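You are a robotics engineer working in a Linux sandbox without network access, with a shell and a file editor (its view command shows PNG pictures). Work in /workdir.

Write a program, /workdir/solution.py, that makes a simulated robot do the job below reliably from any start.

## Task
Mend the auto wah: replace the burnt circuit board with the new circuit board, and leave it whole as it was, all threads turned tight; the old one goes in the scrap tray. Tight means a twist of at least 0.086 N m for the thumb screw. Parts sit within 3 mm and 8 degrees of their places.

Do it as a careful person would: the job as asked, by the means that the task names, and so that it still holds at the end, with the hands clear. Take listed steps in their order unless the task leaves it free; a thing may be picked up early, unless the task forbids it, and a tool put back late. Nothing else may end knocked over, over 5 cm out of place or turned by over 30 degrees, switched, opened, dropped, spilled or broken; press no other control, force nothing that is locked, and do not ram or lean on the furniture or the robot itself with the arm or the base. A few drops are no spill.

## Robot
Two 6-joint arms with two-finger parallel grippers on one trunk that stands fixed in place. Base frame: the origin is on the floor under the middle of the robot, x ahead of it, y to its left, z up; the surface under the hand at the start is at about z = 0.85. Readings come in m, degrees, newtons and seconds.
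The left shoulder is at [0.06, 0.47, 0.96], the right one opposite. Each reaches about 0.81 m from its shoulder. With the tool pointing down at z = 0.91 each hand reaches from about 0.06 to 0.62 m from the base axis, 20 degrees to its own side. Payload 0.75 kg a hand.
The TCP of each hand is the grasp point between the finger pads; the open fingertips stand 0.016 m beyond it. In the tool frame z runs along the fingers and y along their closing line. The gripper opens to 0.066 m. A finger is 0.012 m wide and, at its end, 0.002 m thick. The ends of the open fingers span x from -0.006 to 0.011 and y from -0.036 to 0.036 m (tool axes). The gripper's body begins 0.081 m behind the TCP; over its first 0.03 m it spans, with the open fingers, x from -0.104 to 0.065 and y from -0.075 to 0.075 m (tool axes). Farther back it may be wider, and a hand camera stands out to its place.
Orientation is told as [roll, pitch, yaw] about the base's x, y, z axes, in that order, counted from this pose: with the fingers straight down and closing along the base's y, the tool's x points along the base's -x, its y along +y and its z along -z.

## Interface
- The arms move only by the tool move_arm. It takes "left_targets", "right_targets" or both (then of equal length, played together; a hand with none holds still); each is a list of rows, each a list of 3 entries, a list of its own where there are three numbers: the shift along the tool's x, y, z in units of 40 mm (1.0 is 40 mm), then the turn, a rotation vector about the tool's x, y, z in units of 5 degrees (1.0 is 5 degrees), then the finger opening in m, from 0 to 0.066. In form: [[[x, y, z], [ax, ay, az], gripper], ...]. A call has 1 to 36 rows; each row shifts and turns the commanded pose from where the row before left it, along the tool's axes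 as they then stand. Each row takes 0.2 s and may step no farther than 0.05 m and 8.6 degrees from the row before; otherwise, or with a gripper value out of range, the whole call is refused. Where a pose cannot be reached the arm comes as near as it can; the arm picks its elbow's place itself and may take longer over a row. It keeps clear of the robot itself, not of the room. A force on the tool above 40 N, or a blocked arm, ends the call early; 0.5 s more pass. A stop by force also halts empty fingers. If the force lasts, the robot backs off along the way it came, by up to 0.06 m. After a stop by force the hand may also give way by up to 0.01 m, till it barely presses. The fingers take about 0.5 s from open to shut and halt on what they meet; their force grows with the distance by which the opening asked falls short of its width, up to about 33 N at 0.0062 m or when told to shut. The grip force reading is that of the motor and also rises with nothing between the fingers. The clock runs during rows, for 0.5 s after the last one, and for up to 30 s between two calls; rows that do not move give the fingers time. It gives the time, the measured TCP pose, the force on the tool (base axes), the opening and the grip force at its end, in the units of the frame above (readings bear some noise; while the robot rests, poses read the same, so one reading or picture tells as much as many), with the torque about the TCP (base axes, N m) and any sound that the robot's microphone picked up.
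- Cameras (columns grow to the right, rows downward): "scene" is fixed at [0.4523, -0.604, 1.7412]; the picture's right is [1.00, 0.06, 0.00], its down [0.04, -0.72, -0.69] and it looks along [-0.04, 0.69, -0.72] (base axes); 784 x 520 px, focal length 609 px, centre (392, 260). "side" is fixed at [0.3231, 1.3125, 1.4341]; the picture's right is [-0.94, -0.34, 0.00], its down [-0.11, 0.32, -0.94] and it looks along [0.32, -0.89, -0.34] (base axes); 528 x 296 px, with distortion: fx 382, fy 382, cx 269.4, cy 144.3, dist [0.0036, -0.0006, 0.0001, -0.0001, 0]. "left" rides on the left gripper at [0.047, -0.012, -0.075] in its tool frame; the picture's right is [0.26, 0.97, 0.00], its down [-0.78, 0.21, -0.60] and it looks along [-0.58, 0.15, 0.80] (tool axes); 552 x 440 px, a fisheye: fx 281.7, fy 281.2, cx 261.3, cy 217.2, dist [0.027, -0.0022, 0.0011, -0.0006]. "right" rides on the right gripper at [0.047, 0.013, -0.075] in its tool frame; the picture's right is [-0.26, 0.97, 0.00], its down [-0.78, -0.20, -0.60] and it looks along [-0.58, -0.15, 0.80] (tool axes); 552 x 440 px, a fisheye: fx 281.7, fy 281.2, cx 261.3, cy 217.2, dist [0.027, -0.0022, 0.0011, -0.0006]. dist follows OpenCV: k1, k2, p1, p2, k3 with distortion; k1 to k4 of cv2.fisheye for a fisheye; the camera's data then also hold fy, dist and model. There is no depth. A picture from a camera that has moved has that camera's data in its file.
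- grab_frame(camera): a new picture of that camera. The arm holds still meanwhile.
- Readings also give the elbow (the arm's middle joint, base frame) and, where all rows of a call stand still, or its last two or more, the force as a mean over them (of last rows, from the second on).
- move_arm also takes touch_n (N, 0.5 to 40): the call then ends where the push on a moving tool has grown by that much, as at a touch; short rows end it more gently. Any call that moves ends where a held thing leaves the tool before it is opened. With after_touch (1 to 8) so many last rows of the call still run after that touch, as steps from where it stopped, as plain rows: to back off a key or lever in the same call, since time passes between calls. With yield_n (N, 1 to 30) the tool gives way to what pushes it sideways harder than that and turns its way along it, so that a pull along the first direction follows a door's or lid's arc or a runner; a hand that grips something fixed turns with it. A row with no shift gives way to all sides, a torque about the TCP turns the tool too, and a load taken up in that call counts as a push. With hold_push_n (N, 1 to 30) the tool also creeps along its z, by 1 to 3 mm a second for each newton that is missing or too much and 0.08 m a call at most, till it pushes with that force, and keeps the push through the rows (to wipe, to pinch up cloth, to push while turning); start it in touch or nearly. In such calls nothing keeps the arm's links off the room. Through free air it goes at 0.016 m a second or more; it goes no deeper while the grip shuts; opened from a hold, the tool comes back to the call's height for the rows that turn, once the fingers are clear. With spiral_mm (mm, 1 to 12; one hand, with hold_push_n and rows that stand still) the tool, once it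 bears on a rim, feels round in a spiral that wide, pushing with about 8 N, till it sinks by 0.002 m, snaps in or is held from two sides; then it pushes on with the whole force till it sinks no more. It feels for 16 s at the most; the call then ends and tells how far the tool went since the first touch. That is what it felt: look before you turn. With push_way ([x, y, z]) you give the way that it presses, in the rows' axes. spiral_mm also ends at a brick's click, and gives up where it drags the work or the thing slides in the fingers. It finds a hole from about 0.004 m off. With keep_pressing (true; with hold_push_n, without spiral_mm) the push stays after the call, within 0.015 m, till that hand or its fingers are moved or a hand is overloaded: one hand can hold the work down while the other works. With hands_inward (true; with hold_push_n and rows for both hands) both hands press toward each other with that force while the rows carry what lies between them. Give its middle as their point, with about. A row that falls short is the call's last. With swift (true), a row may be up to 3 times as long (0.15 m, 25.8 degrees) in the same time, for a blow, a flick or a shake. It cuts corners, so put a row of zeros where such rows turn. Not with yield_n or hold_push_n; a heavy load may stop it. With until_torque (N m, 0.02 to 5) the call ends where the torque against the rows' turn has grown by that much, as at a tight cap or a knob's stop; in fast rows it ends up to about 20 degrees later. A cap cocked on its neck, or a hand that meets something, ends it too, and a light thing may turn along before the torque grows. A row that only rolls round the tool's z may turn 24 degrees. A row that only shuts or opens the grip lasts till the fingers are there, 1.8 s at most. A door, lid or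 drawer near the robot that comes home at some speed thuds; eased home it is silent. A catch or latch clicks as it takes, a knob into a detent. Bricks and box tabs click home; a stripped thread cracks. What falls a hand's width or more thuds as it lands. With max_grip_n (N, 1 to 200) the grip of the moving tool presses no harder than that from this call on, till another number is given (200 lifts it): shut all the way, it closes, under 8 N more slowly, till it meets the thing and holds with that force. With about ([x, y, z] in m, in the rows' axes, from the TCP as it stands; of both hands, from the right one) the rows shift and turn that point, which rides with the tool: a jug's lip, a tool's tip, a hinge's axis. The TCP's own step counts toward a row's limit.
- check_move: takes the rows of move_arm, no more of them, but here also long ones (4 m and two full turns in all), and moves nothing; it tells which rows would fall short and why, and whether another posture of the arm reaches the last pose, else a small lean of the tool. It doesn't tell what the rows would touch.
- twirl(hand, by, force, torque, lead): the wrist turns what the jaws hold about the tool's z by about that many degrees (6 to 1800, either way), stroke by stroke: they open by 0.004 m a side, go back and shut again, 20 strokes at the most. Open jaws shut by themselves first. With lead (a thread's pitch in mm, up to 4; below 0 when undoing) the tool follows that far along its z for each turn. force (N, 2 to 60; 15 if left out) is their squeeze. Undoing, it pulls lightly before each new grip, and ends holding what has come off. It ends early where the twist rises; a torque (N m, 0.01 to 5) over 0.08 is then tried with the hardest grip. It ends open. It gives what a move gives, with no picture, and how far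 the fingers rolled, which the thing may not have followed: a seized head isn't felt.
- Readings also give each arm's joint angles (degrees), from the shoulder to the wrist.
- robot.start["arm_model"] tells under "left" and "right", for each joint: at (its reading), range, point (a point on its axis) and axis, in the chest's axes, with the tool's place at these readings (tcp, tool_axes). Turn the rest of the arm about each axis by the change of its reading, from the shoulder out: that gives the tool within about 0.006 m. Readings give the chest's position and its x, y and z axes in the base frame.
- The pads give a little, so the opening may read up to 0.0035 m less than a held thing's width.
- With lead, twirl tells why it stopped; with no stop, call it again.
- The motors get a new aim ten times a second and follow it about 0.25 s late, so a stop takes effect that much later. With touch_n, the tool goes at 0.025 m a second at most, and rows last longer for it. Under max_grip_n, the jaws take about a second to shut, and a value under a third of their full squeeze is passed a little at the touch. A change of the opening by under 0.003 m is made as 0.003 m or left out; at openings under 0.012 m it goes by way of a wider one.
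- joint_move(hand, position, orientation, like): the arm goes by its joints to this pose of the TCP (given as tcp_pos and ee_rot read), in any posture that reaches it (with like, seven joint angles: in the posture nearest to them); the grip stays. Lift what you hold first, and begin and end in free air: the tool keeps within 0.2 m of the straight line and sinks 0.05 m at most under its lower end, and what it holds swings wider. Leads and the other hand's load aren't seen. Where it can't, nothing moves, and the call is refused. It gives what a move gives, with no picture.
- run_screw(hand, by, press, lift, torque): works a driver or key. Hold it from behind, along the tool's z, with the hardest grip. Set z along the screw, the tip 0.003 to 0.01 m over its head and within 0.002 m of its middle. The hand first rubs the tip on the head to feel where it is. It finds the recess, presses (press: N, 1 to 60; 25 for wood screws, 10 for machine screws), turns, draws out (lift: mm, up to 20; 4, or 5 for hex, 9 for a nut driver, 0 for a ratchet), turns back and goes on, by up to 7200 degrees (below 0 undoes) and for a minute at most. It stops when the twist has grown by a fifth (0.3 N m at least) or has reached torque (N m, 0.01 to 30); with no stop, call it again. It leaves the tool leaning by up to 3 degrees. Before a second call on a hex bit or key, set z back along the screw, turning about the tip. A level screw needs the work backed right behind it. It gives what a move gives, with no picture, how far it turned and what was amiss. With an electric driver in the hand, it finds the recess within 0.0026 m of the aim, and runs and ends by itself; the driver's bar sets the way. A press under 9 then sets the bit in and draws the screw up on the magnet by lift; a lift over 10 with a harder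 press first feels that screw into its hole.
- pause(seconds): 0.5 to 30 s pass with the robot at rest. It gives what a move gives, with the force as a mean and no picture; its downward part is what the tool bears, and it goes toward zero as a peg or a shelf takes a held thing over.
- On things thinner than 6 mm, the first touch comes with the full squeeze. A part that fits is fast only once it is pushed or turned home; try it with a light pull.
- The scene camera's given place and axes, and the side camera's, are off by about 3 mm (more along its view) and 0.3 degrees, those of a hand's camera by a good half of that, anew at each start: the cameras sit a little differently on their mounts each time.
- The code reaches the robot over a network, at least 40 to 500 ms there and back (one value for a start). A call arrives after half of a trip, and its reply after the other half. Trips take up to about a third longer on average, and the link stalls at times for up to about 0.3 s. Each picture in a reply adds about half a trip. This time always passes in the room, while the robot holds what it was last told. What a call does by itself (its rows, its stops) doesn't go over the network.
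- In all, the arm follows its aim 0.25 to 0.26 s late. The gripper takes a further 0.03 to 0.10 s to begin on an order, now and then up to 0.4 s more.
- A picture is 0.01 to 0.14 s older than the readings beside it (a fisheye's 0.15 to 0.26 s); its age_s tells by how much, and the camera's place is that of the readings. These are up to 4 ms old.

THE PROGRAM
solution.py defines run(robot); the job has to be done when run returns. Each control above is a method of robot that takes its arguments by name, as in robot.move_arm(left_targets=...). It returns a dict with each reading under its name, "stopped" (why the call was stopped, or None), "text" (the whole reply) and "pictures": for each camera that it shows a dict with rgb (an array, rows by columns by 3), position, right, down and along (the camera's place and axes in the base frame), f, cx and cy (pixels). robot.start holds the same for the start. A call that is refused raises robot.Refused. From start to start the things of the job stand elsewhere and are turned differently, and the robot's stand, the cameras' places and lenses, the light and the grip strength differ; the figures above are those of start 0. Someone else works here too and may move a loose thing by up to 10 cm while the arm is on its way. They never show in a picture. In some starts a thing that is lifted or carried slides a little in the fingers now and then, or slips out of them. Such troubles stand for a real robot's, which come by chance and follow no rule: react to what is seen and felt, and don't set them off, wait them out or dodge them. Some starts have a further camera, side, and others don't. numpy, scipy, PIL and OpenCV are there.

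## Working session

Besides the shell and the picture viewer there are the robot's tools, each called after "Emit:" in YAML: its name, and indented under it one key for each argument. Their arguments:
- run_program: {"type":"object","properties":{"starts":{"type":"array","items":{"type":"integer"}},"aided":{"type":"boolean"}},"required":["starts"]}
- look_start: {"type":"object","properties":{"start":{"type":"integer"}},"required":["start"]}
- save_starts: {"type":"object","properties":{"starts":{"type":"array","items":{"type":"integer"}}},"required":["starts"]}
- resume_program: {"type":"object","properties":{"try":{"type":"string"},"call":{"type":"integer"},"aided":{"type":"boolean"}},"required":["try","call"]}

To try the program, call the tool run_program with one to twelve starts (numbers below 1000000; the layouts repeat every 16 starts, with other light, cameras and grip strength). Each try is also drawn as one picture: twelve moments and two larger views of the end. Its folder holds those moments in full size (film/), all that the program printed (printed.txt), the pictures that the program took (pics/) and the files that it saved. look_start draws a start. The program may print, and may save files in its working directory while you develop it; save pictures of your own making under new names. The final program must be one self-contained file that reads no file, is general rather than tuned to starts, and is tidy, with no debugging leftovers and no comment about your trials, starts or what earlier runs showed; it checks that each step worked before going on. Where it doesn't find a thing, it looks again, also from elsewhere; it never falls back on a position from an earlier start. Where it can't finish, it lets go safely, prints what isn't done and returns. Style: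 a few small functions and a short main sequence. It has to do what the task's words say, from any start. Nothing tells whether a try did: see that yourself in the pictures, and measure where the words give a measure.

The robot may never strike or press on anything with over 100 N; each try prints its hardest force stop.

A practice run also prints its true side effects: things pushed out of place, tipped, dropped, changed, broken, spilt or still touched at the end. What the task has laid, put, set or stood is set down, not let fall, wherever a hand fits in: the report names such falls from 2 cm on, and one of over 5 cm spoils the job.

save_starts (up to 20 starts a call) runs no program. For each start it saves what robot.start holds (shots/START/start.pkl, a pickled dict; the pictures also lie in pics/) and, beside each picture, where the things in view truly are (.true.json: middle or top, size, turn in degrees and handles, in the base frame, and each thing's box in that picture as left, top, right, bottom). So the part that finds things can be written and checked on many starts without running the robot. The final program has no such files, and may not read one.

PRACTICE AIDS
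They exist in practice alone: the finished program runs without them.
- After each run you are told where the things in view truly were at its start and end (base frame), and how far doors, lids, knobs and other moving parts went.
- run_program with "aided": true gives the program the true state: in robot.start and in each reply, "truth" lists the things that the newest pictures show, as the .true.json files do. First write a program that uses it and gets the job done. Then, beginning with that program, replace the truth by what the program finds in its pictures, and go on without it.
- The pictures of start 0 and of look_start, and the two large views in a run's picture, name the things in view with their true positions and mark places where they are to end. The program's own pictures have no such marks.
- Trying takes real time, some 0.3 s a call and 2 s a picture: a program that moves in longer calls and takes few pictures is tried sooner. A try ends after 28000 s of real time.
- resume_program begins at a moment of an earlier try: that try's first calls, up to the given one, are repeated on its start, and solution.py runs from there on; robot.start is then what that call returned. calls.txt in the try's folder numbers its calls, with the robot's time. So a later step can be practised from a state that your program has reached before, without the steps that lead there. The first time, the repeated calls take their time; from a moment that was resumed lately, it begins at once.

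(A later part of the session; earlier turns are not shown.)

View /workdir/dev/c.png

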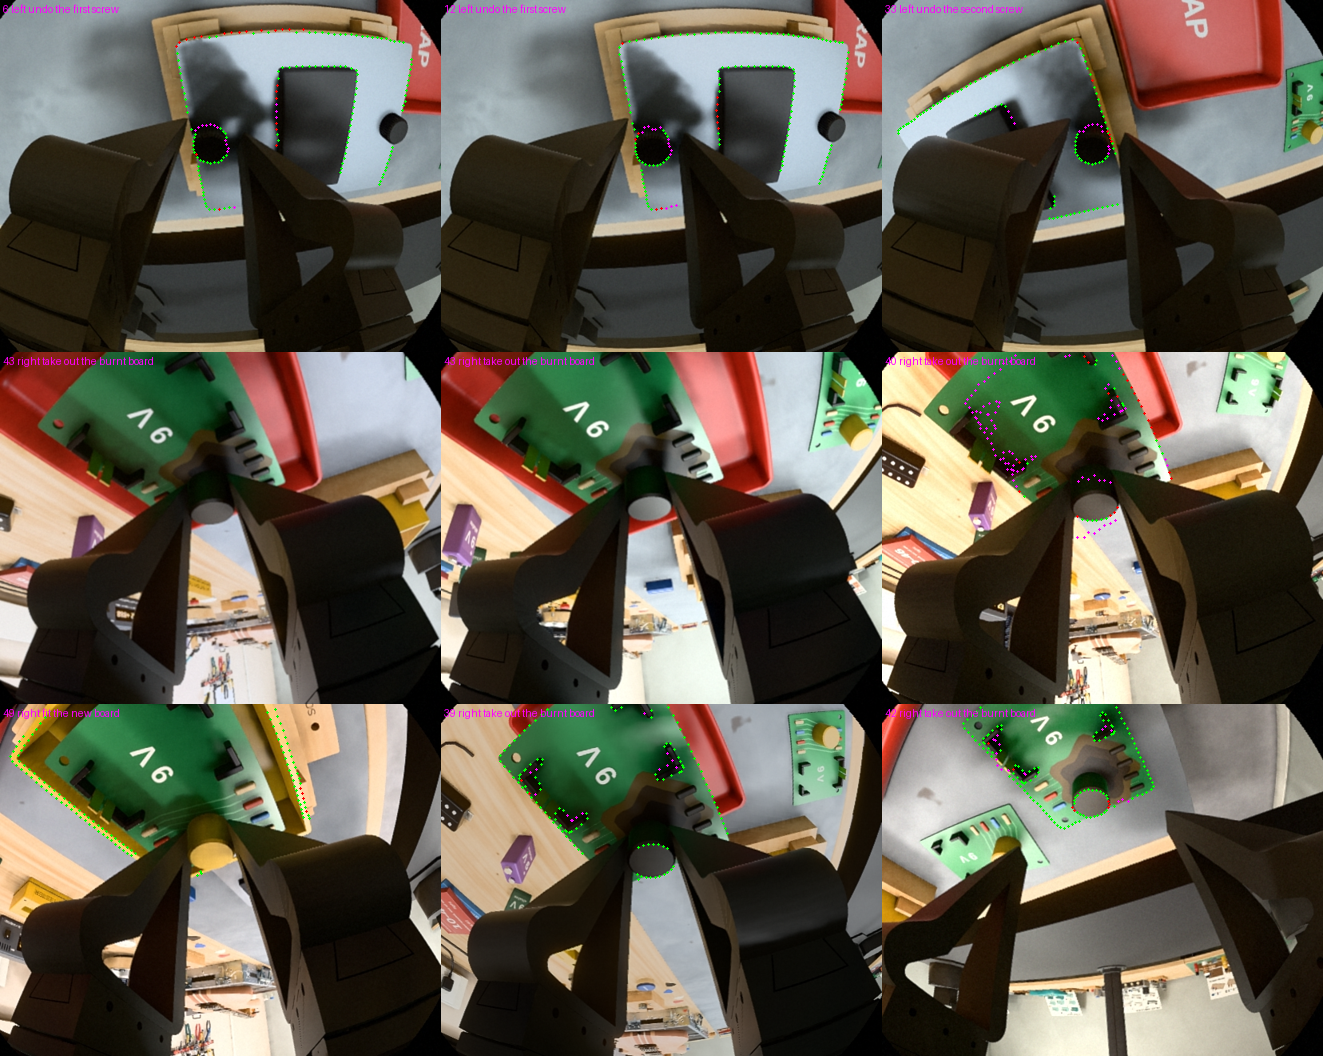

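```bash
cd /workdir && ls && ls src && wc -l src/* && cat mk.sh && cat src/a_core.py src/b_track.py
```

```text
__pycache__
dev
mk.sh
pics
runs
shots
solution.py
src
src_old1
src_old2
start0
a_core.py
b_track.py
c_things.py
d_hand.py
e_bench.py
f_moves.py
g_job.py
z_dev.py
  237 src/a_core.py
  147 src/b_track.py
   76 src/c_things.py
  207 src/d_hand.py
  172 src/e_bench.py
  203 src/f_moves.py
   80 src/g_job.py
  100 src/z_dev.py
 1222 total
#!/bin/bash
# mk.sh [python line to append]
cd /workdir; cat src/[a-y]_*.py src/z_dev.py > solution.py; for l in "$@"; do echo "$l" >> solution.py; done; python3 -m py_compile solution.py
"""Replace the burnt circuit board of the auto wah."""
import cv2
import numpy as np
from scipy.spatial.transform import Rotation

MM = 0.001
DEG = np.pi / 180
TIP = 0.016                                  # fingertips beyond the TCP
WIDE = 0.066                                 # fingers fully open
POINT_DOWN = np.diag([-1.0, 1.0, -1.0])


class Trouble(Exception):
    """A step could not be done."""


# ---------------------------------------------------------------- poses (4 x 4 matrices)

def pose(place=(0, 0, 0), turn=np.eye(3)):
    matrix = np.eye(4)
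    matrix[:3, :3], matrix[:3, 3] = turn, place
    return matrix


def spin(vector):
    return cv2.Rodrigues(np.asarray(vector, float))[0]


def flat(x, y, z, yaw=0.0):
    return pose((x, y, z), spin((0, 0, yaw)))


def yaw_of(frame):
    return np.arctan2(frame[1, 0], frame[0, 0])


def wrap(angle):
    return (angle + np.pi) % (2 * np.pi) - np.pi


def unit(vectors):
    return vectors / (np.linalg.norm(vectors, axis=-1, keepdims=True) + 1e-12)


def carry(frame, points):
    return np.asarray(points) @ frame[:3, :3].T + frame[:3, 3]


def nudged(frame, step):
    """The frame shifted by step[:3] and turned about its own origin by step[3:], in outer axes."""
    return pose(frame[:3, 3] + step[:3], spin(step[3:]) @ frame[:3, :3])


def step_to(goal, frame):
    """The step that nudges frame onto goal."""
    turn = Rotation.from_matrix(goal[:3, :3] @ frame[:3, :3].T).as_rotvec()
    return np.r_[goal[:3, 3] - frame[:3, 3], turn]


def raised(frame, height):
    return pose(frame[:3, 3] + (0, 0, height), frame[:3, :3])


inv = np.linalg.inv
norm = np.linalg.norm


# ---------------------------------------------------------------- cameras

class Picture:
    """One picture with its lens model."""

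    def __init__(self, data):
        self.rgb = cv2.GaussianBlur(data["rgb"].astype(np.float32), (0, 0), 0.7)
        self.focal = np.array([data["f"], data.get("fy", data["f"])])
        self.centre = np.array([data["cx"], data["cy"]])
        self.fisheye = data["dist"] if data.get("model") == "fisheye" else None
        u, _, v = np.linalg.svd(np.array([data["right"], data["down"], data["along"]]).T)
        self.frame = pose(data["position"], u @ v)
        self.hidden = np.zeros(self.rgb.shape[:2], bool)

    def pixels(self, points):
        """Pixels of points given in the camera's axes."""
        if self.fisheye is None:
            return self.centre + self.focal * points[..., :2] / np.maximum(points[..., 2:], 1e-3)
        radius = np.hypot(points[..., 0], points[..., 1]) + 1e-12
        angle = np.arctan2(radius, points[..., 2])
        bent = angle * np.polyval([*self.fisheye[::-1], 1], np.minimum(angle, 1.4) ** 2)
        return self.centre + self.focal * points[..., :2] * (bent / radius)[..., None]

    def shows(self, uv):
        height, width = self.hidden.shape
        inside = ((uv > 3) & (uv < (width - 4, height - 4))).all(-1)
        if self.fisheye is not None:
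            inside &= norm(uv - self.centre, axis=-1) < 1.04 * self.focal[0]
        at = np.clip(np.rint(uv), 0, (width - 1, height - 1)).astype(int)
        return inside & ~self.hidden[at[..., 1], at[..., 0]]

    def sample(self, uv):
        """Colours at a 2-D array of pixels."""
        uv = uv.astype(np.float32)
        return cv2.remap(self.rgb, uv[..., 0], uv[..., 1], cv2.INTER_LINEAR, borderMode=cv2.BORDER_REPLICATE)


# How much a colour looks like each kind of surface; "any" takes every change of colour for an edge.
LIKENESS = {
    "dark": lambda c: -c.max(-1),
    "finger": lambda c: -np.minimum(c.max(-1), 150),
    "green": lambda c: 1.5 * (c[..., 1] - c[..., 0]),
    "yellow": lambda c: c[..., 0] - c[..., 2],
    "blue": lambda c: 2 * (c[..., 2] - c[..., 1]),
    "red": lambda c: c[..., 0] - c[..., 1],
}


def contrast(kind, inner, outer):
    return norm(inner - outer, axis=-1) if kind == "any" else LIKENESS[kind](inner) - LIKENESS[kind](outer)


def find_edges(picture, kind, uv, normals, reach):
    """Offsets along the outward normals of the best edges, and their contrast."""
    along = np.arange(-reach - 1.5, reach + 1.6, 0.5)
    colours = picture.sample(uv[:, None] + along[:, None] * normals[:, None])
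    along = along[2:-2]
    rise = contrast(kind, colours[:, :-4], colours[:, 4:])
    best = 1 + np.argmax((rise * np.exp(-0.35 * (along / reach) ** 2))[:, 1:-1], axis=1)
    before, peak, after = (rise[np.arange(len(uv)), best + k] for k in (-1, 0, 1))
    between = 0.5 * (before - after) / np.minimum(before - 2 * peak + after, -1e-6)
    return along[best] + 0.5 * np.clip(between, -1, 1), peak


def robust_fit(misses, x, scale, rounds=4):
    """Gauss-Newton on pixel misses with a Cauchy loss; x is in units of its own prior spread."""
    for _ in range(rounds):
        miss = misses(x)
        slope = np.array([(misses(x + 1e-3 * e) - miss) / 1e-3 for e in np.eye(len(x))]).T
        weight = 1 / (1 + (miss / scale) ** 2) / max(scale, 1.0) ** 2
        x = x - np.linalg.solve(slope.T @ (slope * weight[:, None]) + np.eye(len(x)), slope.T @ (weight * miss) + x)
    return x


# ---------------------------------------------------------------- shapes

def box(x0, x1, y0, y1, z0, z1):
    return np.array([(x, y, z) for x in (x0, x1) for y in (y0, y1) for z in {z0, z1}]) * MM


def drum(x, y, z0, z1, radius, sides=28):
    angles = np.arange(sides) * 2 * np.pi / sides
    return np.array([(x + radius * np.cos(a), y + radius * np.sin(a), z) for a in angles for z in {z0, z1}]) * MM


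def outline(body, eye, spacing=3 * MM, trim=2 * MM):
    """Points on the outline of a convex body seen from eye, and the outline's direction there."""
    rays = body - eye
    axis = unit(rays.mean(0))
    across = unit(np.cross(axis, (0.3, 0.9, 0.1)))
    seen = np.c_[rays @ across, rays @ np.cross(axis, across)] / np.maximum(rays @ axis, 1e-3)[:, None]
    ring = body[cv2.convexHull((seen * 1000).astype(np.float32), returnPoints=False).ravel()]
    points, ways = [], []
    for a, b in zip(ring, np.roll(ring, -1, 0)):
        length = norm(b - a)
        count = int((length - 2 * trim) / spacing) + 1
        parts = np.linspace(trim / length, 1 - trim / length, count) if count > 1 else [0.5]
        points += [a + (b - a) * part for part in parts]
        ways += [(b - a) / length] * len(parts)
    return np.array(points), np.array(ways)


def behind(points, eye, solid):
    """Which points the bounding box of a solid hides from eye."""
    rays = points - eye + 1e-12
    ends = np.array([(solid.min(0) + 0.3 * MM - eye) / rays, (solid.max(0) - 0.3 * MM - eye) / rays])
    enter, leave = ends.min(0).max(1), ends.max(0).min(1)
    return (enter < leave) & (enter < 0.995) & (leave > 0)


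def finger_rim(gap, side):
    """The corners of a finger's outline, in the tool frame."""
    corners = np.array([(15.8, 17.1, -20), (8.4, 1.7, 16), (8.4, 0.1, 16), (-1.2, 0.1, 16), (-17.8, 4.8, -30)]) * MM
    return (corners + (0, gap / 2, 0)) * (1, side, 1)


def finger_mask(picture, mount, gap):
    mask = np.zeros(picture.hidden.shape, np.uint8)
    roots = np.array([(22, 30, -50), (22, 6, -50), (-28, 7, -58), (-28, 30, -58)]) * MM
    for side in (-1, 1):
        blade, hub = ((part + (0, gap / 2, 0)) * (1, side, 1) for part in (roots, box(0, 25.5, 3, 32, -70, -36)))
        for body in (np.vstack([finger_rim(gap, side), blade]), hub):
            points = np.linspace(body[:, None], body[None], 7).reshape(-1, 3)
            uv = picture.pixels(carry(inv(mount), points))
            cv2.fillConvexPoly(mask, cv2.convexHull(np.rint(uv).astype(np.int32)), 1)
    return cv2.dilate(mask, np.ones((9, 9), np.uint8)) > 0


def image_normals(picture, to_camera, points, ways):
    uv = picture.pixels(carry(to_camera, points))
    along = unit(picture.pixels(carry(to_camera, points + 0.1 * MM * ways)) - uv)
    return uv, np.c_[along[:, 1], -along[:, 0]]


def best_shift(picture, groups, span):
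    """The shift in pixels that lays outline points, given as (kind, uv, normals), on the clearest edges."""
    steps = np.arange(-span, span + 1, 2.0)
    shifts = np.stack(np.meshgrid(steps, steps), -1).reshape(-1, 2)
    score = -2e-4 * norm(shifts, axis=1) ** 2
    for kind, uv, normals in groups:
        at = uv + shifts[:, None]
        rise = contrast(kind, picture.sample(at - 2.5 * normals), picture.sample(at + 2.5 * normals))
        score += (np.clip(rise / 60, -0.5, 1) * picture.shows(at)).sum(1) * (0.3 if kind == "any" else 1)
    return shifts[np.argmax(score)]


def calibrate_mount(picture, mount, gap):
    """The camera's true place on the hand, from the outline of the open fingers; and how well it fits."""
    points, ways = [], []
    for side in (-1, 1):
        rim = finger_rim(gap, side)
        for k, first, last, count in ((0, 0.25, 0.95, 12), (2, 0.15, 0.85, 8), (3, 0.04, 0.8, 14)):
            points += list(rim[k] + np.linspace(first, last, count)[:, None] * (rim[k + 1] - rim[k]))
            ways += [-side * unit(rim[k + 1] - rim[k])] * count
    points, ways = np.array(points), np.array(ways)
    spread = np.array([3 * MM] * 3 + [0.2 * DEG] * 3)
    x = np.zeros(6)
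    uv, normals = image_normals(picture, inv(mount), points, ways)
    near_tip = points[:, 2] > 4 * MM
    shift = best_shift(picture, [("finger", uv[near_tip], normals[near_tip])], 24)
    for reach in (8, 5, 3, 2):
        uv, normals = image_normals(picture, inv(nudged(mount, x * spread)), points, ways)
        offsets, strength = find_edges(picture, "finger", uv + shift, normals, reach)
        found, shift = uv + shift + offsets[:, None] * normals, 0

        def misses(x):
            at = picture.pixels(carry(inv(nudged(mount, x * spread)), points))
            return ((at - found) * normals).sum(1) * (strength > 15)
        x = robust_fit(misses, x, max(0.6, reach / 4))
    return nudged(mount, x * spread), np.mean((abs(misses(x)) < 1) & (strength > 15))


# ---------------------------------------------------------------- finding and tracking things by their outlines

def spread(xy, z, tilt, yaw):
    """How unsure a pose is, from mm and degrees."""
    return np.array([xy * MM, xy * MM, z * MM, tilt * DEG, tilt * DEG, yaw * DEG])


FIXED = spread(0, 0, 0, 0)
SEEN = 0.6                                  # share of its outline by which a thing is recognised


class Thing:
    """A rigid thing: convex parts as (kind of surface, corners), the solids that hide others, and its pose."""

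    def __init__(self, name, parts, solids, size, base=0.0, grip=None):
        self.name, self.parts, self.solids, self.grip = name, parts, solids, grip
        self.size = np.array(size) * MM     # of the room that it takes up
        self.base = base                    # height of its frame over what it lies on
        self.on, self.frame = None, None    # the thing or hand that carries it, if any, and its pose there
        self.match = 0.0                    # share of its outline that the last picture confirmed
        self.twin = None                    # another thing that looks much like it
        self.reversible = True              # it looks the same when turned half round

    def world(self, trial={}):
        """Its pose in the base frame; trial may hold other poses for it and for its carriers."""
        frame = trial.get(self, self.frame)
        return frame if self.on is None else self.on.world(trial) @ frame

    def root(self):
        return self.on.root() if isinstance(self.on, Thing) else self

    def pass_to(self, carrier):
        self.on, self.frame = carrier, self.world() if carrier is None else inv(carrier.world()) @ self.world()


def likely_poses(picture, camera, thing, near, span, count=4, grain=2 * MM, rim=50):
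    """Level poses at near's height and within span of it where a top view shows the thing's outline best."""
    steps = np.arange(-int(span / grain) - rim, int(span / grain) + rim + 1) * grain
    grid = np.stack(np.meshgrid(steps, steps, [0.0], indexing="ij"), -1)[:, :, 0] + near[:3, 3]
    inner = len(steps) - 2 * rim
    yaws = np.arange(48) * np.pi / 24
    scores = np.zeros((len(yaws), inner, inner), np.float32)
    for kind, body in thing.parts:
        if np.ptp(body[:, :2], axis=0).min() < 12 * MM:
            continue
        uv = picture.pixels(carry(inv(camera), grid + (0, 0, body[:, 2].max())))
        view, seen = picture.sample(uv), picture.shows(uv).astype(np.uint8)
        seen = cv2.erode(seen, np.ones((5, 5), np.uint8))
        rises = []
        for angle in yaws[::2]:
            dx, dy = 1.5 * np.cos(angle), 1.5 * np.sin(angle)
            sides = [cv2.warpAffine(view, np.array([[1, 0, k * dy], [0, 1, k * dx]]), seen.shape) for k in (1, -1)]
            rises.append((np.clip(contrast(kind, *sides) / 40, -0.5, 1) * seen * (0.4 if kind == "any" else 1)))
        points, ways = outline(body, np.array([0, 0, 9.0]), spacing=6 * MM)
        outward = np.arctan2(ways[:, 1], ways[:, 0]) + np.pi / 2
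        for score, yaw in zip(scores, yaws):
            cells = np.rint(carry(flat(0, 0, 0, yaw), points)[:, :2] / grain).astype(int) + rim
            for (i, j), way in zip(cells, np.rint((outward + yaw) / yaws[2]).astype(int)):
                score += rises[way % len(rises)][i:i + inner, j:j + inner]
    for _ in range(count):
        k, i, j = np.unravel_index(np.argmax(scores), scores.shape)
        yield flat(*grid[i + rim, j + rim], yaws[k])
        scores[np.arange(k - 4, k + 5) % len(yaws), max(i - 8, 0):i + 9, max(j - 8, 0):j + 9] = 0


def visible_outline(picture, camera, thing, frames):
    """Per part: kind, outline points in the thing's axes, their pixels and outward normals."""
    to_camera = inv(camera) @ frames[thing]
    eye = inv(to_camera)[:3, 3]
    for kind, body in thing.parts:
        if carry(to_camera, body)[:, 2].min() < 0.01:
            continue
        points, ways = outline(body, eye)
        uv, normals = image_normals(picture, to_camera, points, ways)
        seen = picture.shows(uv)
        for other, frame in frames.items():
            into = inv(frame) @ frames[thing]
            for solid in other.solids:
                if solid is not body:
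                    seen &= ~behind(carry(into, points), carry(into, eye), solid)
        if seen.any():
            yield kind, points[seen], uv[seen], normals[seen]


def track(picture, holder, mount, spreads, others=(), search=0):
    """Fit the poses of the camera's holder and of things to a picture; spreads tell how unsure each is.

    Each thing is first sought, with what it carries, within search pixels. Sets their match, returns the poses."""
    things = [thing for thing in spreads if thing is not holder]
    scale = np.concatenate([*spreads.values(), [0.4]])
    free = scale > 0

    def state(x):
        steps = np.zeros(len(scale))
        steps[free] = x * scale[free]
        trial = {t: t.frame @ nudged(np.eye(4), steps[6 * k:6 * k + 6]) for k, t in enumerate(spreads)}
        return trial, holder.world(trial) @ mount, steps[-1]

    def misses(x):
        trial, camera, bloom = state(x)
        to_camera = {thing: inv(camera) @ thing.world(trial) for thing in things}
        return np.concatenate([
            (((picture.pixels(carry(to_camera[thing], points)) - found) * normals).sum(1) - bloom * dark) * ok
            for thing, points, found, normals, dark, ok in edges] + [[0.0]])

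    x = np.zeros(free.sum())
    for reach in (7, 5, 3, 2, 2):
        trial, camera, _ = state(x)
        frames = {thing: thing.world(trial) for thing in (*things, *others)}
        groups = [(thing, *group) for thing in things for group in visible_outline(picture, camera, thing, frames)]
        shifts = {root: best_shift(picture, [(k, uv, n) for t, k, _, uv, n in groups if t.root() is root], search)
                  for root in {thing.root() for thing in things}}
        search, edges = 0, []
        for thing, kind, points, uv, normals in groups:
            uv = uv + shifts[thing.root()]
            offsets, strength = find_edges(picture, kind, uv, normals, min(reach, 4 if kind == "any" else 7))
            clear = strength > (12 if kind == "any" else 16)
            edges.append((thing, points, uv + offsets[:, None] * normals, normals, kind == "dark", clear))
        x = robust_fit(misses, x, max(0.6, reach / 4), rounds=3)
    close = np.split(abs(misses(x)) < 1, np.cumsum([len(edge[1]) for edge in edges]))
    for thing in things:
        hits = [c & edge[5] for c, edge in zip(close, edges) if edge[0] is thing]
        thing.match = np.concatenate(hits).sum() / max(sum(map(len, hits)), 10) if hits else 0.0
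    debug_fit(picture, edges, close)  # DEV
    return state(x)[0]


def search_for(picture, camera, thing, near, span, others, heights=(0,)):
    """Look for a thing round near, lying flat or askew at some heights; sets its pose if it is recognised."""
    holder = Thing("camera", [], [], ())
    holder.frame = pose(camera[:3, 3])
    before, thing.on, fits = (thing.on, thing.frame), None, [(0, near)]
    for height in heights:
        spreads = {holder: spread(0, 4, 1, 0), thing: spread(4, 8, 12, 5) if height else spread(4, 0, 0, 5)}
        for thing.frame in likely_poses(picture, camera, thing, raised(near, height), span):
            frame = track(picture, holder, pose(turn=camera[:3, :3]), spreads, others)[thing]
            if thing.twin not in others or norm(step_to(frame, thing.twin.world())[:3]) > 30 * MM:
                fits.append((thing.match, frame))
    debug_print("   search", thing.name, [(round(float(m), 2), f[:3, 3].round(3).tolist(), round(yaw_of(f) / DEG)) for m, f in fits[1:]])  # DEV
    good = 0.85 * max(match for match, _ in fits)
    thing.match, frame = next(fit for fit in fits if fit[0] >= good)
    if thing.reversible and frame[:2, 0] @ near[:2, 0] < 0:
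        frame = frame @ flat(0, 0, 0, np.pi)
    thing.on, thing.frame = (None, frame) if thing.match > SEEN else before
    return thing.match > SEEN
```

```bash
cd /workdir && cat src/c_things.py src/d_hand.py
```

```text
# ---------------------------------------------------------------- the things, in mm and in their own axes
# Seen from above, each has its long side along y; the case's and plate's origin is the middle of the rim.

TABLE = 0.85
RIM = TABLE + 58 * MM
MAT = np.array([(-120, -305), (160, 330)]) * MM             # corners of the work mat, from the cradle
BOARD_SEAT = flat(0, 0, -24 * MM)                           # in the case
BATTERY_SEAT = flat(0, -16 * MM, 1.6 * MM)                  # on a board
SCREW_SEATS = [flat(0, y * MM, 3 * MM) for y in (51, -51)]  # on the plate
TRAY_FLOOR = 4 * MM


class Grip:
    """The ways to hold a thing: poses of the tool in its axes, each with a cost."""

    def __init__(self, width, opening, tips, yaws):
        self.width, self.opening = width * MM, opening * MM
        tools, costs = [], []
        for tip, tip_cost in tips.items():
            for yaw, yaw_cost in yaws.items():
                for lean in np.array([0, 4, -4, 8, -8, 12, -12, 16, -17, 20, 25]) * DEG:
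                    place = flat(*np.array(tip) * MM + (0, 0, 4 * MM * abs(np.sin(lean))), yaw * DEG)
                    tools.append(place @ pose(turn=spin((0, -lean, 0)) @ POINT_DOWN) @ pose((-2 * MM, 0, -TIP)))
                    costs.append(tip_cost + yaw_cost + (lean / (13 * DEG)) ** 2)
        self.tools, self.costs = np.array(tools), np.array(costs)


def make_case():
    walls = [box(*sorted((44 * k, 47 * k)), -59.5, 59.5, -50, 0) for k in (1, -1)]
    walls += [box(-47, 47, *sorted((56.6 * k, 59.5 * k)), -50, 0) for k in (1, -1)]
    edges = [box(-47, 47, -59.5, 59.5, 0, 0), box(-44, 44, -56.6, 56.6, 0, 0)]
    edges += [drum(0, y, 0, 0, 5, sides=16) for y in (51, -51)]
    return Thing("case", [("any", edge) for edge in edges], walls, (180, 170))


def make_plate():
    handle, sheet = box(-31.7, 31.7, -17.8, 17.8, 3, 11), box(-47, 47, -59.5, 59.5, 0, 3)
    grip = Grip(35.3, 50, {(0, 0, 5): 0, (-8, 0, 5): 0.1}, {0: 0, 180: 0.5})
    return Thing("back plate", [("dark", handle), ("any", box(-47, 47, -59.5, 59.5, 3, 3))], [handle, sheet],
                 (94, 119), 3 * MM, grip)


def make_screw():
    head = drum(0, 0, 1.3, 9.2, 7.8)
    return Thing("thumb screw", [("dark", head)], [head], (16, 16))


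def make_lid():
    """The closed pedal as it looks from afar."""
    lid = make_plate()
    lid.name = "pedal"
    lid.parts += [("dark", carry(seat, make_screw().solids[0])) for seat in SCREW_SEATS]
    return lid


def make_board(name, knob_kind):
    sheet, knob = box(-33, 33, -45, 45, 0, 1.6), drum(0, 25.2, 1.6, 18, 9.15)
    bars = [box(*sorted((a * x, a * 27.3)), *sorted((b * y - 16, b * 16.3 - 16)), 1.6, 8.1)
            for a in (1, -1) for b in (1, -1) for x, y in ((17, 13.9), (24.9, 5.9))]
    parts = [("green", box(-33, 33, -45, 45, 1.6, 1.6)), (knob_kind, drum(0, 25.2, 18, 18, 9.15))]
    grip = Grip(18.4, 32, {(0, 25.2, 5.5): 0}, {90: 0, 75: 0.1, 105: 0.1, 60: 0.5, 120: 0.5})
    board = Thing(name, parts + [("dark", bar) for bar in bars], [sheet, knob, *bars], (66, 90), 0, grip)
    board.reversible = False
    return board


def make_battery():
    top, body = box(-24.4, 20.1, -12.9, 12.9, 17, 17), box(-24, 20, -12.9, 12.9, 0, 17)
    grip = Grip(25.4, 35, {(0, 0, 5): 0}, {0: 0, 180: 0.5})
    return Thing("battery", [("blue", top)], [body], (56, 56), 0, grip)


def make_tray():
    return Thing("scrap tray", [("red", box(-57.5, 57.5, -75, 75, 0, 28))], [], (115, 150))


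# ---------------------------------------------------------------- the hands

PLAY = np.array([0.20, 0.68, 0.40, 0.21, 0.19, 0.20]) * DEG     # how far each joint trails its aim
COARSE = np.array([0.3, 0, 0.4, 0, 0, 0]) * DEG                 # smaller turns of these are left to the wrist
FOCUS = pose((0, 0, 20 * MM))                                   # the point of the tool that is steered
WRIST = 0.2                                                     # behind the TCP
REACH = 0.598                                                   # from shoulder to wrist
ROLL = 165 * DEG                                                # of the last joint, either way
TRAVEL = RIM + 62 * MM                                          # TCP height at which a held thing clears all others


def upright(place, yaw):
    return flat(*place, yaw) @ pose(turn=POINT_DOWN)


def heading(tool):
    _, _, z, w = Rotation.from_matrix(tool[:3, :3] @ POINT_DOWN).as_quat()
    return 2 * np.arctan2(z, w)


def azimuth(vectors):
    return np.arctan2(vectors[..., 1], vectors[..., 0])


class Hand:
    """One arm. It takes true poses; error is what its readings are off by, sag what they trail the aim by."""

    def __init__(self, robot, side):
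        self.robot, self.side = robot, side
        self.model = robot.start["arm_model"][side]
        self.shoulder = np.add(self.model["point"][1], robot.start["chest position"])
        self.error, self.bias = np.zeros(6), np.zeros(6)
        self.anchor = self.error            # the error as last seen at the pedal
        self.note(robot.start)
        self.aim, self.opening = upright(nudged(self.read, self.sag(self.read))[:3, 3].round(4), 0), WIDE
        self.mount_fit = -1
        self.calibrate(Picture(robot.start["pictures"][side]))
        self.rest = upright(self.shoulder * (1, 0.9, 1) + (0.24, 0, 0.11), 0)

    def note(self, reply):
        self.reply = reply
        turn = Rotation.from_euler("xyz", reply[self.side + "_ee_rot"], degrees=True).as_matrix()
        self.read = pose(reply[self.side + "_tcp_pos"], turn @ POINT_DOWN)
        self.gap = reply[self.side + "_finger_gap"]
        self.joints = np.array(reply[self.side + "_joint angles"]) * DEG

    def calibrate(self, picture):
        mount, fit = calibrate_mount(picture, inv(self.read) @ picture.frame, self.gap)
        debug_print("   mount", self.side, mount[:3, 3], fit)  # DEV
        if fit > self.mount_fit:
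            self.mount, self.mount_fit = mount, fit

    @property
    def tool(self):
        return nudged(self.read, self.error)

    frame = tool

    def world(self, trial={}):
        return trial.get(self, self.tool)

    def jacobian(self, offset=np.zeros(3)):
        frame, axes, points = np.eye(4), [], []
        for axis, point, at, angle in zip(self.model["axis"], self.model["point"], self.model["at"], self.joints):
            if any(axis):
                axes.append(frame[:3, :3] @ axis)
                points.append(carry(frame, point))
                frame = frame @ pose(point, spin(np.multiply(axis, angle - at * DEG))) @ pose(np.negative(point))
        return np.c_[np.cross(axes, carry(frame, self.model["tcp"]) + offset - np.array(points)), axes].T

    def arm(self, tools):
        """From the shoulder to the wrist, for poses of the tool."""
        return tools[..., :3, 3] - self.error[:3] - WRIST * tools[..., :3, 2] @ spin(self.error[3:]) - self.shoulder

    def sag(self, tool):
        """The arm's weight bends it the more the farther it reaches; bias is the part that was learnt."""
        x, y, _ = tool[:3, 3] - self.shoulder
        return self.bias + (0, 0, 20 * MM * (x * x + y * y), 2.2 * DEG * y, -2.2 * DEG * x, 0)

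    def rolled(self, tool):
        """The angle of the last joint for a pose of the tool."""
        return wrap(heading(tool) - self.error[5] - azimuth(self.arm(tool)))

    def strain(self, tools):
        """How awkward it is to work at these level poses and just over them; infinite where it can't be done."""
        arm = self.arm(tools)
        stretch = norm(arm + (0, 0, 30 * MM), axis=-1)
        roll = wrap(azimuth(tools[..., :3, 1]) - np.pi / 2 - self.error[5] - azimuth(arm))
        possible = (stretch < REACH) & (stretch > 0.34) & (abs(roll) < ROLL)
        return np.where(possible, 2 * np.maximum(1 - (REACH - stretch) / (30 * MM), 0) ** 2, np.inf)

    def reachable(self, goal):
        """The goal, leant outward as far as the arm's length needs."""
        for _ in range(4):
            arm = self.arm(goal)
            lean = np.cross(goal[:3, 2], unit(arm)) * max(norm(arm) - REACH, 0) / WRIST
            goal = nudged(goal @ FOCUS, np.r_[0, 0, 0, lean]) @ inv(FOCUS)
        return goal

    def miss(self, goal):
        return step_to(goal @ FOCUS, self.tool @ FOCUS)

    def is_at(self, goal, margin):
        miss = self.miss(self.reachable(goal))
        return max(norm(miss[:2]), abs(miss[2]) / 3, norm(miss[3:5]) * 0.03, abs(miss[5]) * 0.07) < margin

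    def send(self, aims, **options):
        """Move through these aims, which the robot keeps on a grid of 0.1 mm; a number sets the fingers."""
        for first in range(0, len(aims), 36):
            rows, last, opening = [], self.aim, self.opening
            for aim in aims[first:first + 36]:
                if np.isscalar(aim):
                    aim, opening = last, aim
                aim, axes = pose(aim[:3, 3].round(4), aim[:3, :3]), last[:3, :3]
                step, last = step_to(aim, last), aim
                rows.append([list(step[:3] @ axes / 0.04), list(step[3:] @ axes / (5 * DEG)), opening])
            self.note(self.robot.move_arm(**{self.side + "_targets": rows}, **options))
            self.aim, self.opening = last, opening
            debug_reply(self, "send")  # DEV
            if self.reply["stopped"]:
                self.aim = pose(self.read[:3, 3].round(4), self.read[:3, :3])
                if "until_torque" not in options or "torque" not in self.reply["stopped"]:
                    raise Trouble(f"the {self.side} hand was stopped: {self.reply['stopped']}")
                return

    def line(self, aim, pace):
        step = step_to(aim, self.aim)
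        count = int(max(norm(step[:3]) / pace, norm(step[3:]) / (8 * DEG))) + 1
        return [nudged(self.aim, step * (k + 1) / count) for k in range(count)]

    def shift(self, goal, pace=15 * MM, touching=False):
        """Move straight to a pose, leading each joint by its play, and learn the bias from the outcome."""
        goal, before, slope = self.reachable(goal), self.read, self.jacobian()
        weighed = self.jacobian(self.tool[:3, 2] * FOCUS[2, 3]) / spread(0.2, 0.6, 1, 0.2)[:, None]
        wanted = self.miss(goal) / spread(0.2, 0.6, 1, 0.2)
        used = abs(np.linalg.solve(weighed, wanted)) >= COARSE
        turns = np.linalg.lstsq(weighed * used, wanted, rcond=None)[0]
        lead = PLAY * np.sign(turns) * (abs(turns) > 0.06 * DEG)
        step = step_to(goal, self.tool) if used.all() or max(abs(turns)) > 5 * DEG else slope @ turns
        self.send(self.line(nudged(before, step + slope @ lead + self.sag(goal)), pace))
        if not touching:
            short = (step - step_to(self.read, before)).clip(-spread(4, 6, 1.2, 1.2), spread(4, 6, 1.2, 1.2))
            self.bias += short * (0.25 + 0.5 * abs(short) / spread(4, 6, 1.2, 1.2))
        debug_miss(self, goal, before, turns, slope, touching)  # DEV

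    def settle(self, goal, margin, tries=8):
        for _ in range(tries):
            if not self.is_at(goal, margin):
                self.shift(goal, 8 * MM)

    def rise(self):
        """Straight up out of the work, then on to the travel height."""
        for height in (25 * MM, 1):
            room = TRAVEL - self.tool[2, 3]
            if room > 4 * MM:
                self.shift(raised(self.tool, min(height, room)), 8 * MM)

    def fly(self, goal):
        """Go to a pose over the goal at travel height or above, by a way that the wrist's roll allows."""
        self.rise()
        goal = self.reachable(raised(goal, max(TRAVEL - goal[2, 3], 0)))
        ends = []
        for tool in (nudged(self.aim, self.error - self.sag(self.aim)), goal):
            yaw = azimuth(self.arm(tool)) + self.rolled(tool) + self.error[5]
            tilt = Rotation.from_matrix(spin((0, 0, -yaw)) @ tool[:3, :3] @ POINT_DOWN).as_rotvec()
            ends.append(np.r_[carry(tool, (0, 0, -WRIST))[:2], tool[2, 3], yaw, tilt])
        way = ends[1] - ends[0]
        count = int(max(norm(way[:3]) / (25 * MM), (abs(way[3]) + norm(way[4:])) / (7 * DEG))) + 2
        aims = []
        for x, y, z, yaw, *tilt in np.linspace(*ends, count + 1)[1:]:
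            turn = spin((0, 0, yaw)) @ spin(tilt) @ POINT_DOWN
            tool = self.reachable(pose((x + WRIST * turn[0, 2], y + WRIST * turn[1, 2], z), turn))
            aims.append(nudged(tool, self.sag(tool) - self.error))
        self.send(aims)

    def park(self):
        if not self.is_at(self.rest, 20 * MM):
            self.fly(self.rest)

    def grip(self, opening, roll=None):
        """Take the load off the joints and set the fingers; then, if asked, turn the last joint to an angle."""
        aims = self.line(nudged(self.read, self.sag(self.read)), 10 * MM)
        self.send(aims + [opening, opening] + ([] if roll is None else self.rolls(aims[-1], roll)))

    def rolls(self, aim, angle, pace=23 * DEG):
        turn = self.rolled(self.tool) - angle
        count = int(abs(turn) / pace) + 1
        return [aim @ flat(0, 0, 0, turn * (k + 1) / count) for k in range(count)]

    def wiggle(self, radius):
        """Circle outward and back under the load that the hand bears on."""
        angles = np.arange(1, 37) * np.pi / 4
        radii = radius * np.minimum(angles / angles[24], (angles[-1] - angles) / angles[5]).clip(0, 1)
        self.send([pose((r * np.cos(a), r * np.sin(a), 0)) @ self.aim for r, a in zip(radii, angles)])

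    def wait(self):
        self.note(self.robot.pause(seconds=0.5))

    def picture(self):
        self.wait()
        picture = Picture(self.robot.grab_frame(camera=self.side)["pictures"][self.side])
        if self.mount_fit < 0.85 and self.gap > WIDE - MM:
            self.calibrate(picture)
        picture.hidden = finger_mask(picture, self.mount, self.gap)
        return picture
```

```bash
cd /workdir && cat src/e_bench.py
```

```text
# ---------------------------------------------------------------- what is where

LYING = spread(15, 0, 0, 10)
SEATED = spread(0.7, 0, 0, 0.7)
HELD = spread(1, 1, 1.5, 2)
UNSURE = spread(3, 3, 4, 4)
THREADED = spread(0, 2, 0, 0)
PERCHES = np.array([0, 12, 35, 58]) * MM    # heights over the table at which a fallen thing may rest


class Seat:
    """Where a thing may go on another, and the heights over it at which the hand takes aim, with margins in mm."""

    def __init__(self, on, frames, stops, leeway=2.0):
        self.on, self.frames, self.leeway = on, np.array(frames), leeway * MM
        self.stops = np.array(stops) * MM

    def fits(self, thing):
        steps = np.array([step_to(thing.world(), frame) for frame in self.on.world() @ self.frames])
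        limits = (self.leeway, self.leeway, 0.8 * self.leeway, 3 * DEG, 3 * DEG, 30 * self.leeway)
        return (abs(steps) < limits).all(1).any()

    def holds(self, thing):
        return thing.on is self.on and self.fits(thing)


class Bench:
    """The hands and the things, as far as they are known."""

    def __init__(self, robot):
        self.robot = robot
        self.hands = [Hand(robot, "left"), Hand(robot, "right")]
        self.case, self.plate, self.tray, self.battery = make_case(), make_plate(), make_tray(), make_battery()
        self.old, self.new = make_board("burnt board", "any"), make_board("new board", "yellow")
        self.old.twin, self.new.twin = self.new, self.old
        self.screws = [make_screw(), make_screw()]
        self.things = [self.case, self.plate, self.tray, self.battery, self.old, self.new, *self.screws]
        self.plate.on, self.plate.frame = self.case, np.eye(4)
        for screw, seat in zip(self.screws, SCREW_SEATS):
            screw.on, screw.frame = self.plate, seat

    def known(self):
        return [thing for thing in self.things if thing.frame is not None and thing.root().frame is not None]

    def load(self, hand):
        return next((thing for thing in self.things if thing.on is hand), None)

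    def context(self, thing):
        """What to look at in order to place a thing, and how unsure each is."""
        if thing is self.case and self.plate.on is not None:
            return {self.plate: FIXED} if self.plate.on is thing else {}
        if thing in self.screws:
            return {self.plate: FIXED, thing: THREADED}
        if thing.on is None or thing is self.plate:
            return {thing: FIXED}
        return {thing: SEATED, **self.context(thing.on)}

    def check_load(self, hand, picture):
        """Fit the pose of what the hand holds; it may have slid or swung in the fingers."""
        thing, fits = self.load(hand), []
        held = thing.frame
        for swing, doubt, search in ((0, HELD, 0), *((angle, UNSURE, 24) for angle in (0, 10, -10, 20, -20, 30, -30))):
            thing.frame = FOCUS @ pose(turn=spin((0, swing * DEG, 0))) @ inv(FOCUS) @ held
            frame = track(picture, hand, hand.mount, {hand: FIXED, thing: doubt}, self.known(), search)[thing]
            fits.append((thing.match, frame))
            if thing.match > 0.8:
                break
        good = 0.95 * max(match for match, _ in fits)
        thing.match, frame = next(fit for fit in fits if fit[0] >= good)
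        thing.frame = frame if thing.match > SEEN else held
        debug_print("   load", _show(thing), [round(float(m), 2) for m, _ in fits])  # DEV

    def look(self, hand, spreads, search=0):
        """Correct the poses of the hand, its load and the things by a picture; tells whether the first was seen."""
        picture = hand.picture()
        debug_shot(hand, picture, spreads, search)  # DEV
        if self.load(hand):
            self.check_load(hand, picture)
        if not spreads:
            return True
        doubt = UNSURE if not hand.error.any() else spread(3, 2, 0.5, 2) if search else spread(1.5, 1.5, 0.25, 0.5)
        poses = track(picture, hand, hand.mount, {hand: doubt, **spreads}, self.known(), search)
        seen = [thing for thing in spreads if thing.match > SEEN]
        for thing in seen:
            hand.error, root = step_to(poses[hand], hand.read), thing.root()
            thing.frame, root.frame = poses[thing], poses.get(root, root.frame)
            if root is self.case or not hand.anchor.any():
                hand.anchor = hand.error
        debug_look(hand, spreads)  # DEV
        return next(iter(spreads)) in seen

    def use(self, hand):
        for other in self.hands:
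            if other is not hand:
                other.park()

    def views(self, near, hand):
        """Pictures of a place with their cameras' poses: the scene camera's first, unless a hand is there already."""
        offsets = [(0, 0), (-0.06, 0.08), (-0.06, -0.08), (0.04, 0.16), (0.04, -0.16)]
        for offset in offsets + [None] if hand else [None] + offsets:
            if offset is None:
                picture = Picture(self.robot.grab_frame(camera="scene")["pictures"]["scene"])
                yield picture, picture.frame
            else:
                view = upright((*near[:2, 3] + offset - (0.04, 0), TABLE + 0.2), 0)
                eye = min(self.hands, key=lambda h: norm(h.arm(view)) - 0.1 * (h is hand))
                self.use(eye)
                eye.opening = WIDE
                eye.fly(view)
                picture = eye.picture()
                debug_shot(eye, picture, {}, 0)  # DEV
                yield picture, eye.tool @ eye.mount

    def find(self, thing, near, span, hand=None):
        """Search for a thing round a place, from one view after another."""
        others = [other for other in self.known() if other is not thing and other.root() is not thing]
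        face = make_lid() if thing is self.case is self.plate.on else thing
        near = flat(*near[:2, 3], RIM if thing is self.case else TABLE + thing.base, yaw_of(near))
        for picture, camera in self.views(near, hand):
            heights = PERCHES if hand and thing.grip and picture.fisheye else (0,)
            if search_for(picture, camera, face, near, span, others, heights):
                thing.on, thing.frame = None, face.frame
                return
        raise Trouble(f"the {face.name} was not found")

    def free_spots(self, thing):
        """Poses on the mat where the thing has room, and a cost for each."""
        centre = self.case.world()[:3, 3]
        xs, ys = (centre[k] + np.arange(*MAT[:, k], 15 * MM) for k in (0, 1))
        spots = np.array([flat(0, 0, TABLE + thing.base, yaw * DEG) for yaw in range(0, 360, 30)])
        spots = np.repeat(spots[None], len(xs) * len(ys), 0)
        spots[..., :2, 3] = np.stack(np.meshgrid(xs, ys), -1).reshape(-1, 1, 2)
        spots = spots.reshape(-1, 4, 4)
        grid = np.stack(np.meshgrid(*np.linspace(-thing.size / 2, thing.size / 2, 4).T, [0], [1]), -1).reshape(-1, 4)
        points = (spots @ grid.T).transpose(0, 2, 1)[..., :3]
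        inside = np.minimum(points[..., :2] - centre[:2] - MAT[0], centre[:2] + MAT[1] - points[..., :2])
        room = inside.min((1, 2)) + 0.01
        for other in self.known():
            if other.on is None and other is not thing:
                outside = abs(carry(inv(other.frame), points)[..., :2]) - other.size / 2
                room = np.minimum(room, outside.max(2).min(1))
        costs = 2 * norm(spots[:, :2, 3] - centre[:2], axis=1) + 20 * np.maximum(0.03 - room, 0)
        costs += 0.1 * abs(wrap(azimuth(spots[:, :3, 0]) - yaw_of(thing.world())))
        return spots[room > 0.01], costs[room > 0.01]

    def spot_for(self, hand, thing):
        """The best place on the mat for what the hand holds."""
        spots, costs = self.free_spots(thing)
        return spots[np.argmin(costs + np.minimum(hand.strain(spots @ inv(thing.frame)), 9))]

    def plan(self, thing, seat):
        """The hand, its grip, and the goal: on the seat, or on the mat if there is none or no hand gets there."""
        def strains(frames):
            return np.array([hand.strain(frames[:, None] @ thing.grip.tools) for hand in self.hands])

        spots, costs = self.free_spots(thing)
        goals, ends = [(None, spot) for spot in spots], strains(spots)
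        if seat:
            finals = strains(seat.on.world() @ seat.frames)
            onward = (ends + thing.grip.costs + finals.min(1, keepdims=True)).min((0, 2))
            costs = costs + np.minimum(onward, 9) + 2
            if norm(step_to(thing.world(), seat.on.world())[:2]) > 0.09:
                goals += [(seat, frame) for frame in seat.frames]
                ends, costs = np.hstack([ends, finals]), np.r_[costs, np.zeros(len(seat.frames))]
        total = strains(thing.world()[None]) + thing.grip.costs + ends + costs[:, None]
        hand, goal, grip = np.unravel_index(np.argmin(total), total.shape)
        if np.isinf(total.min()):
            raise Trouble(f"no hand can move the {thing.name}")
        debug_plan(self, thing, hand, grip, goals[goal], total.min())  # DEV
        return self.hands[hand], thing.grip.tools[grip], *goals[goal]
```

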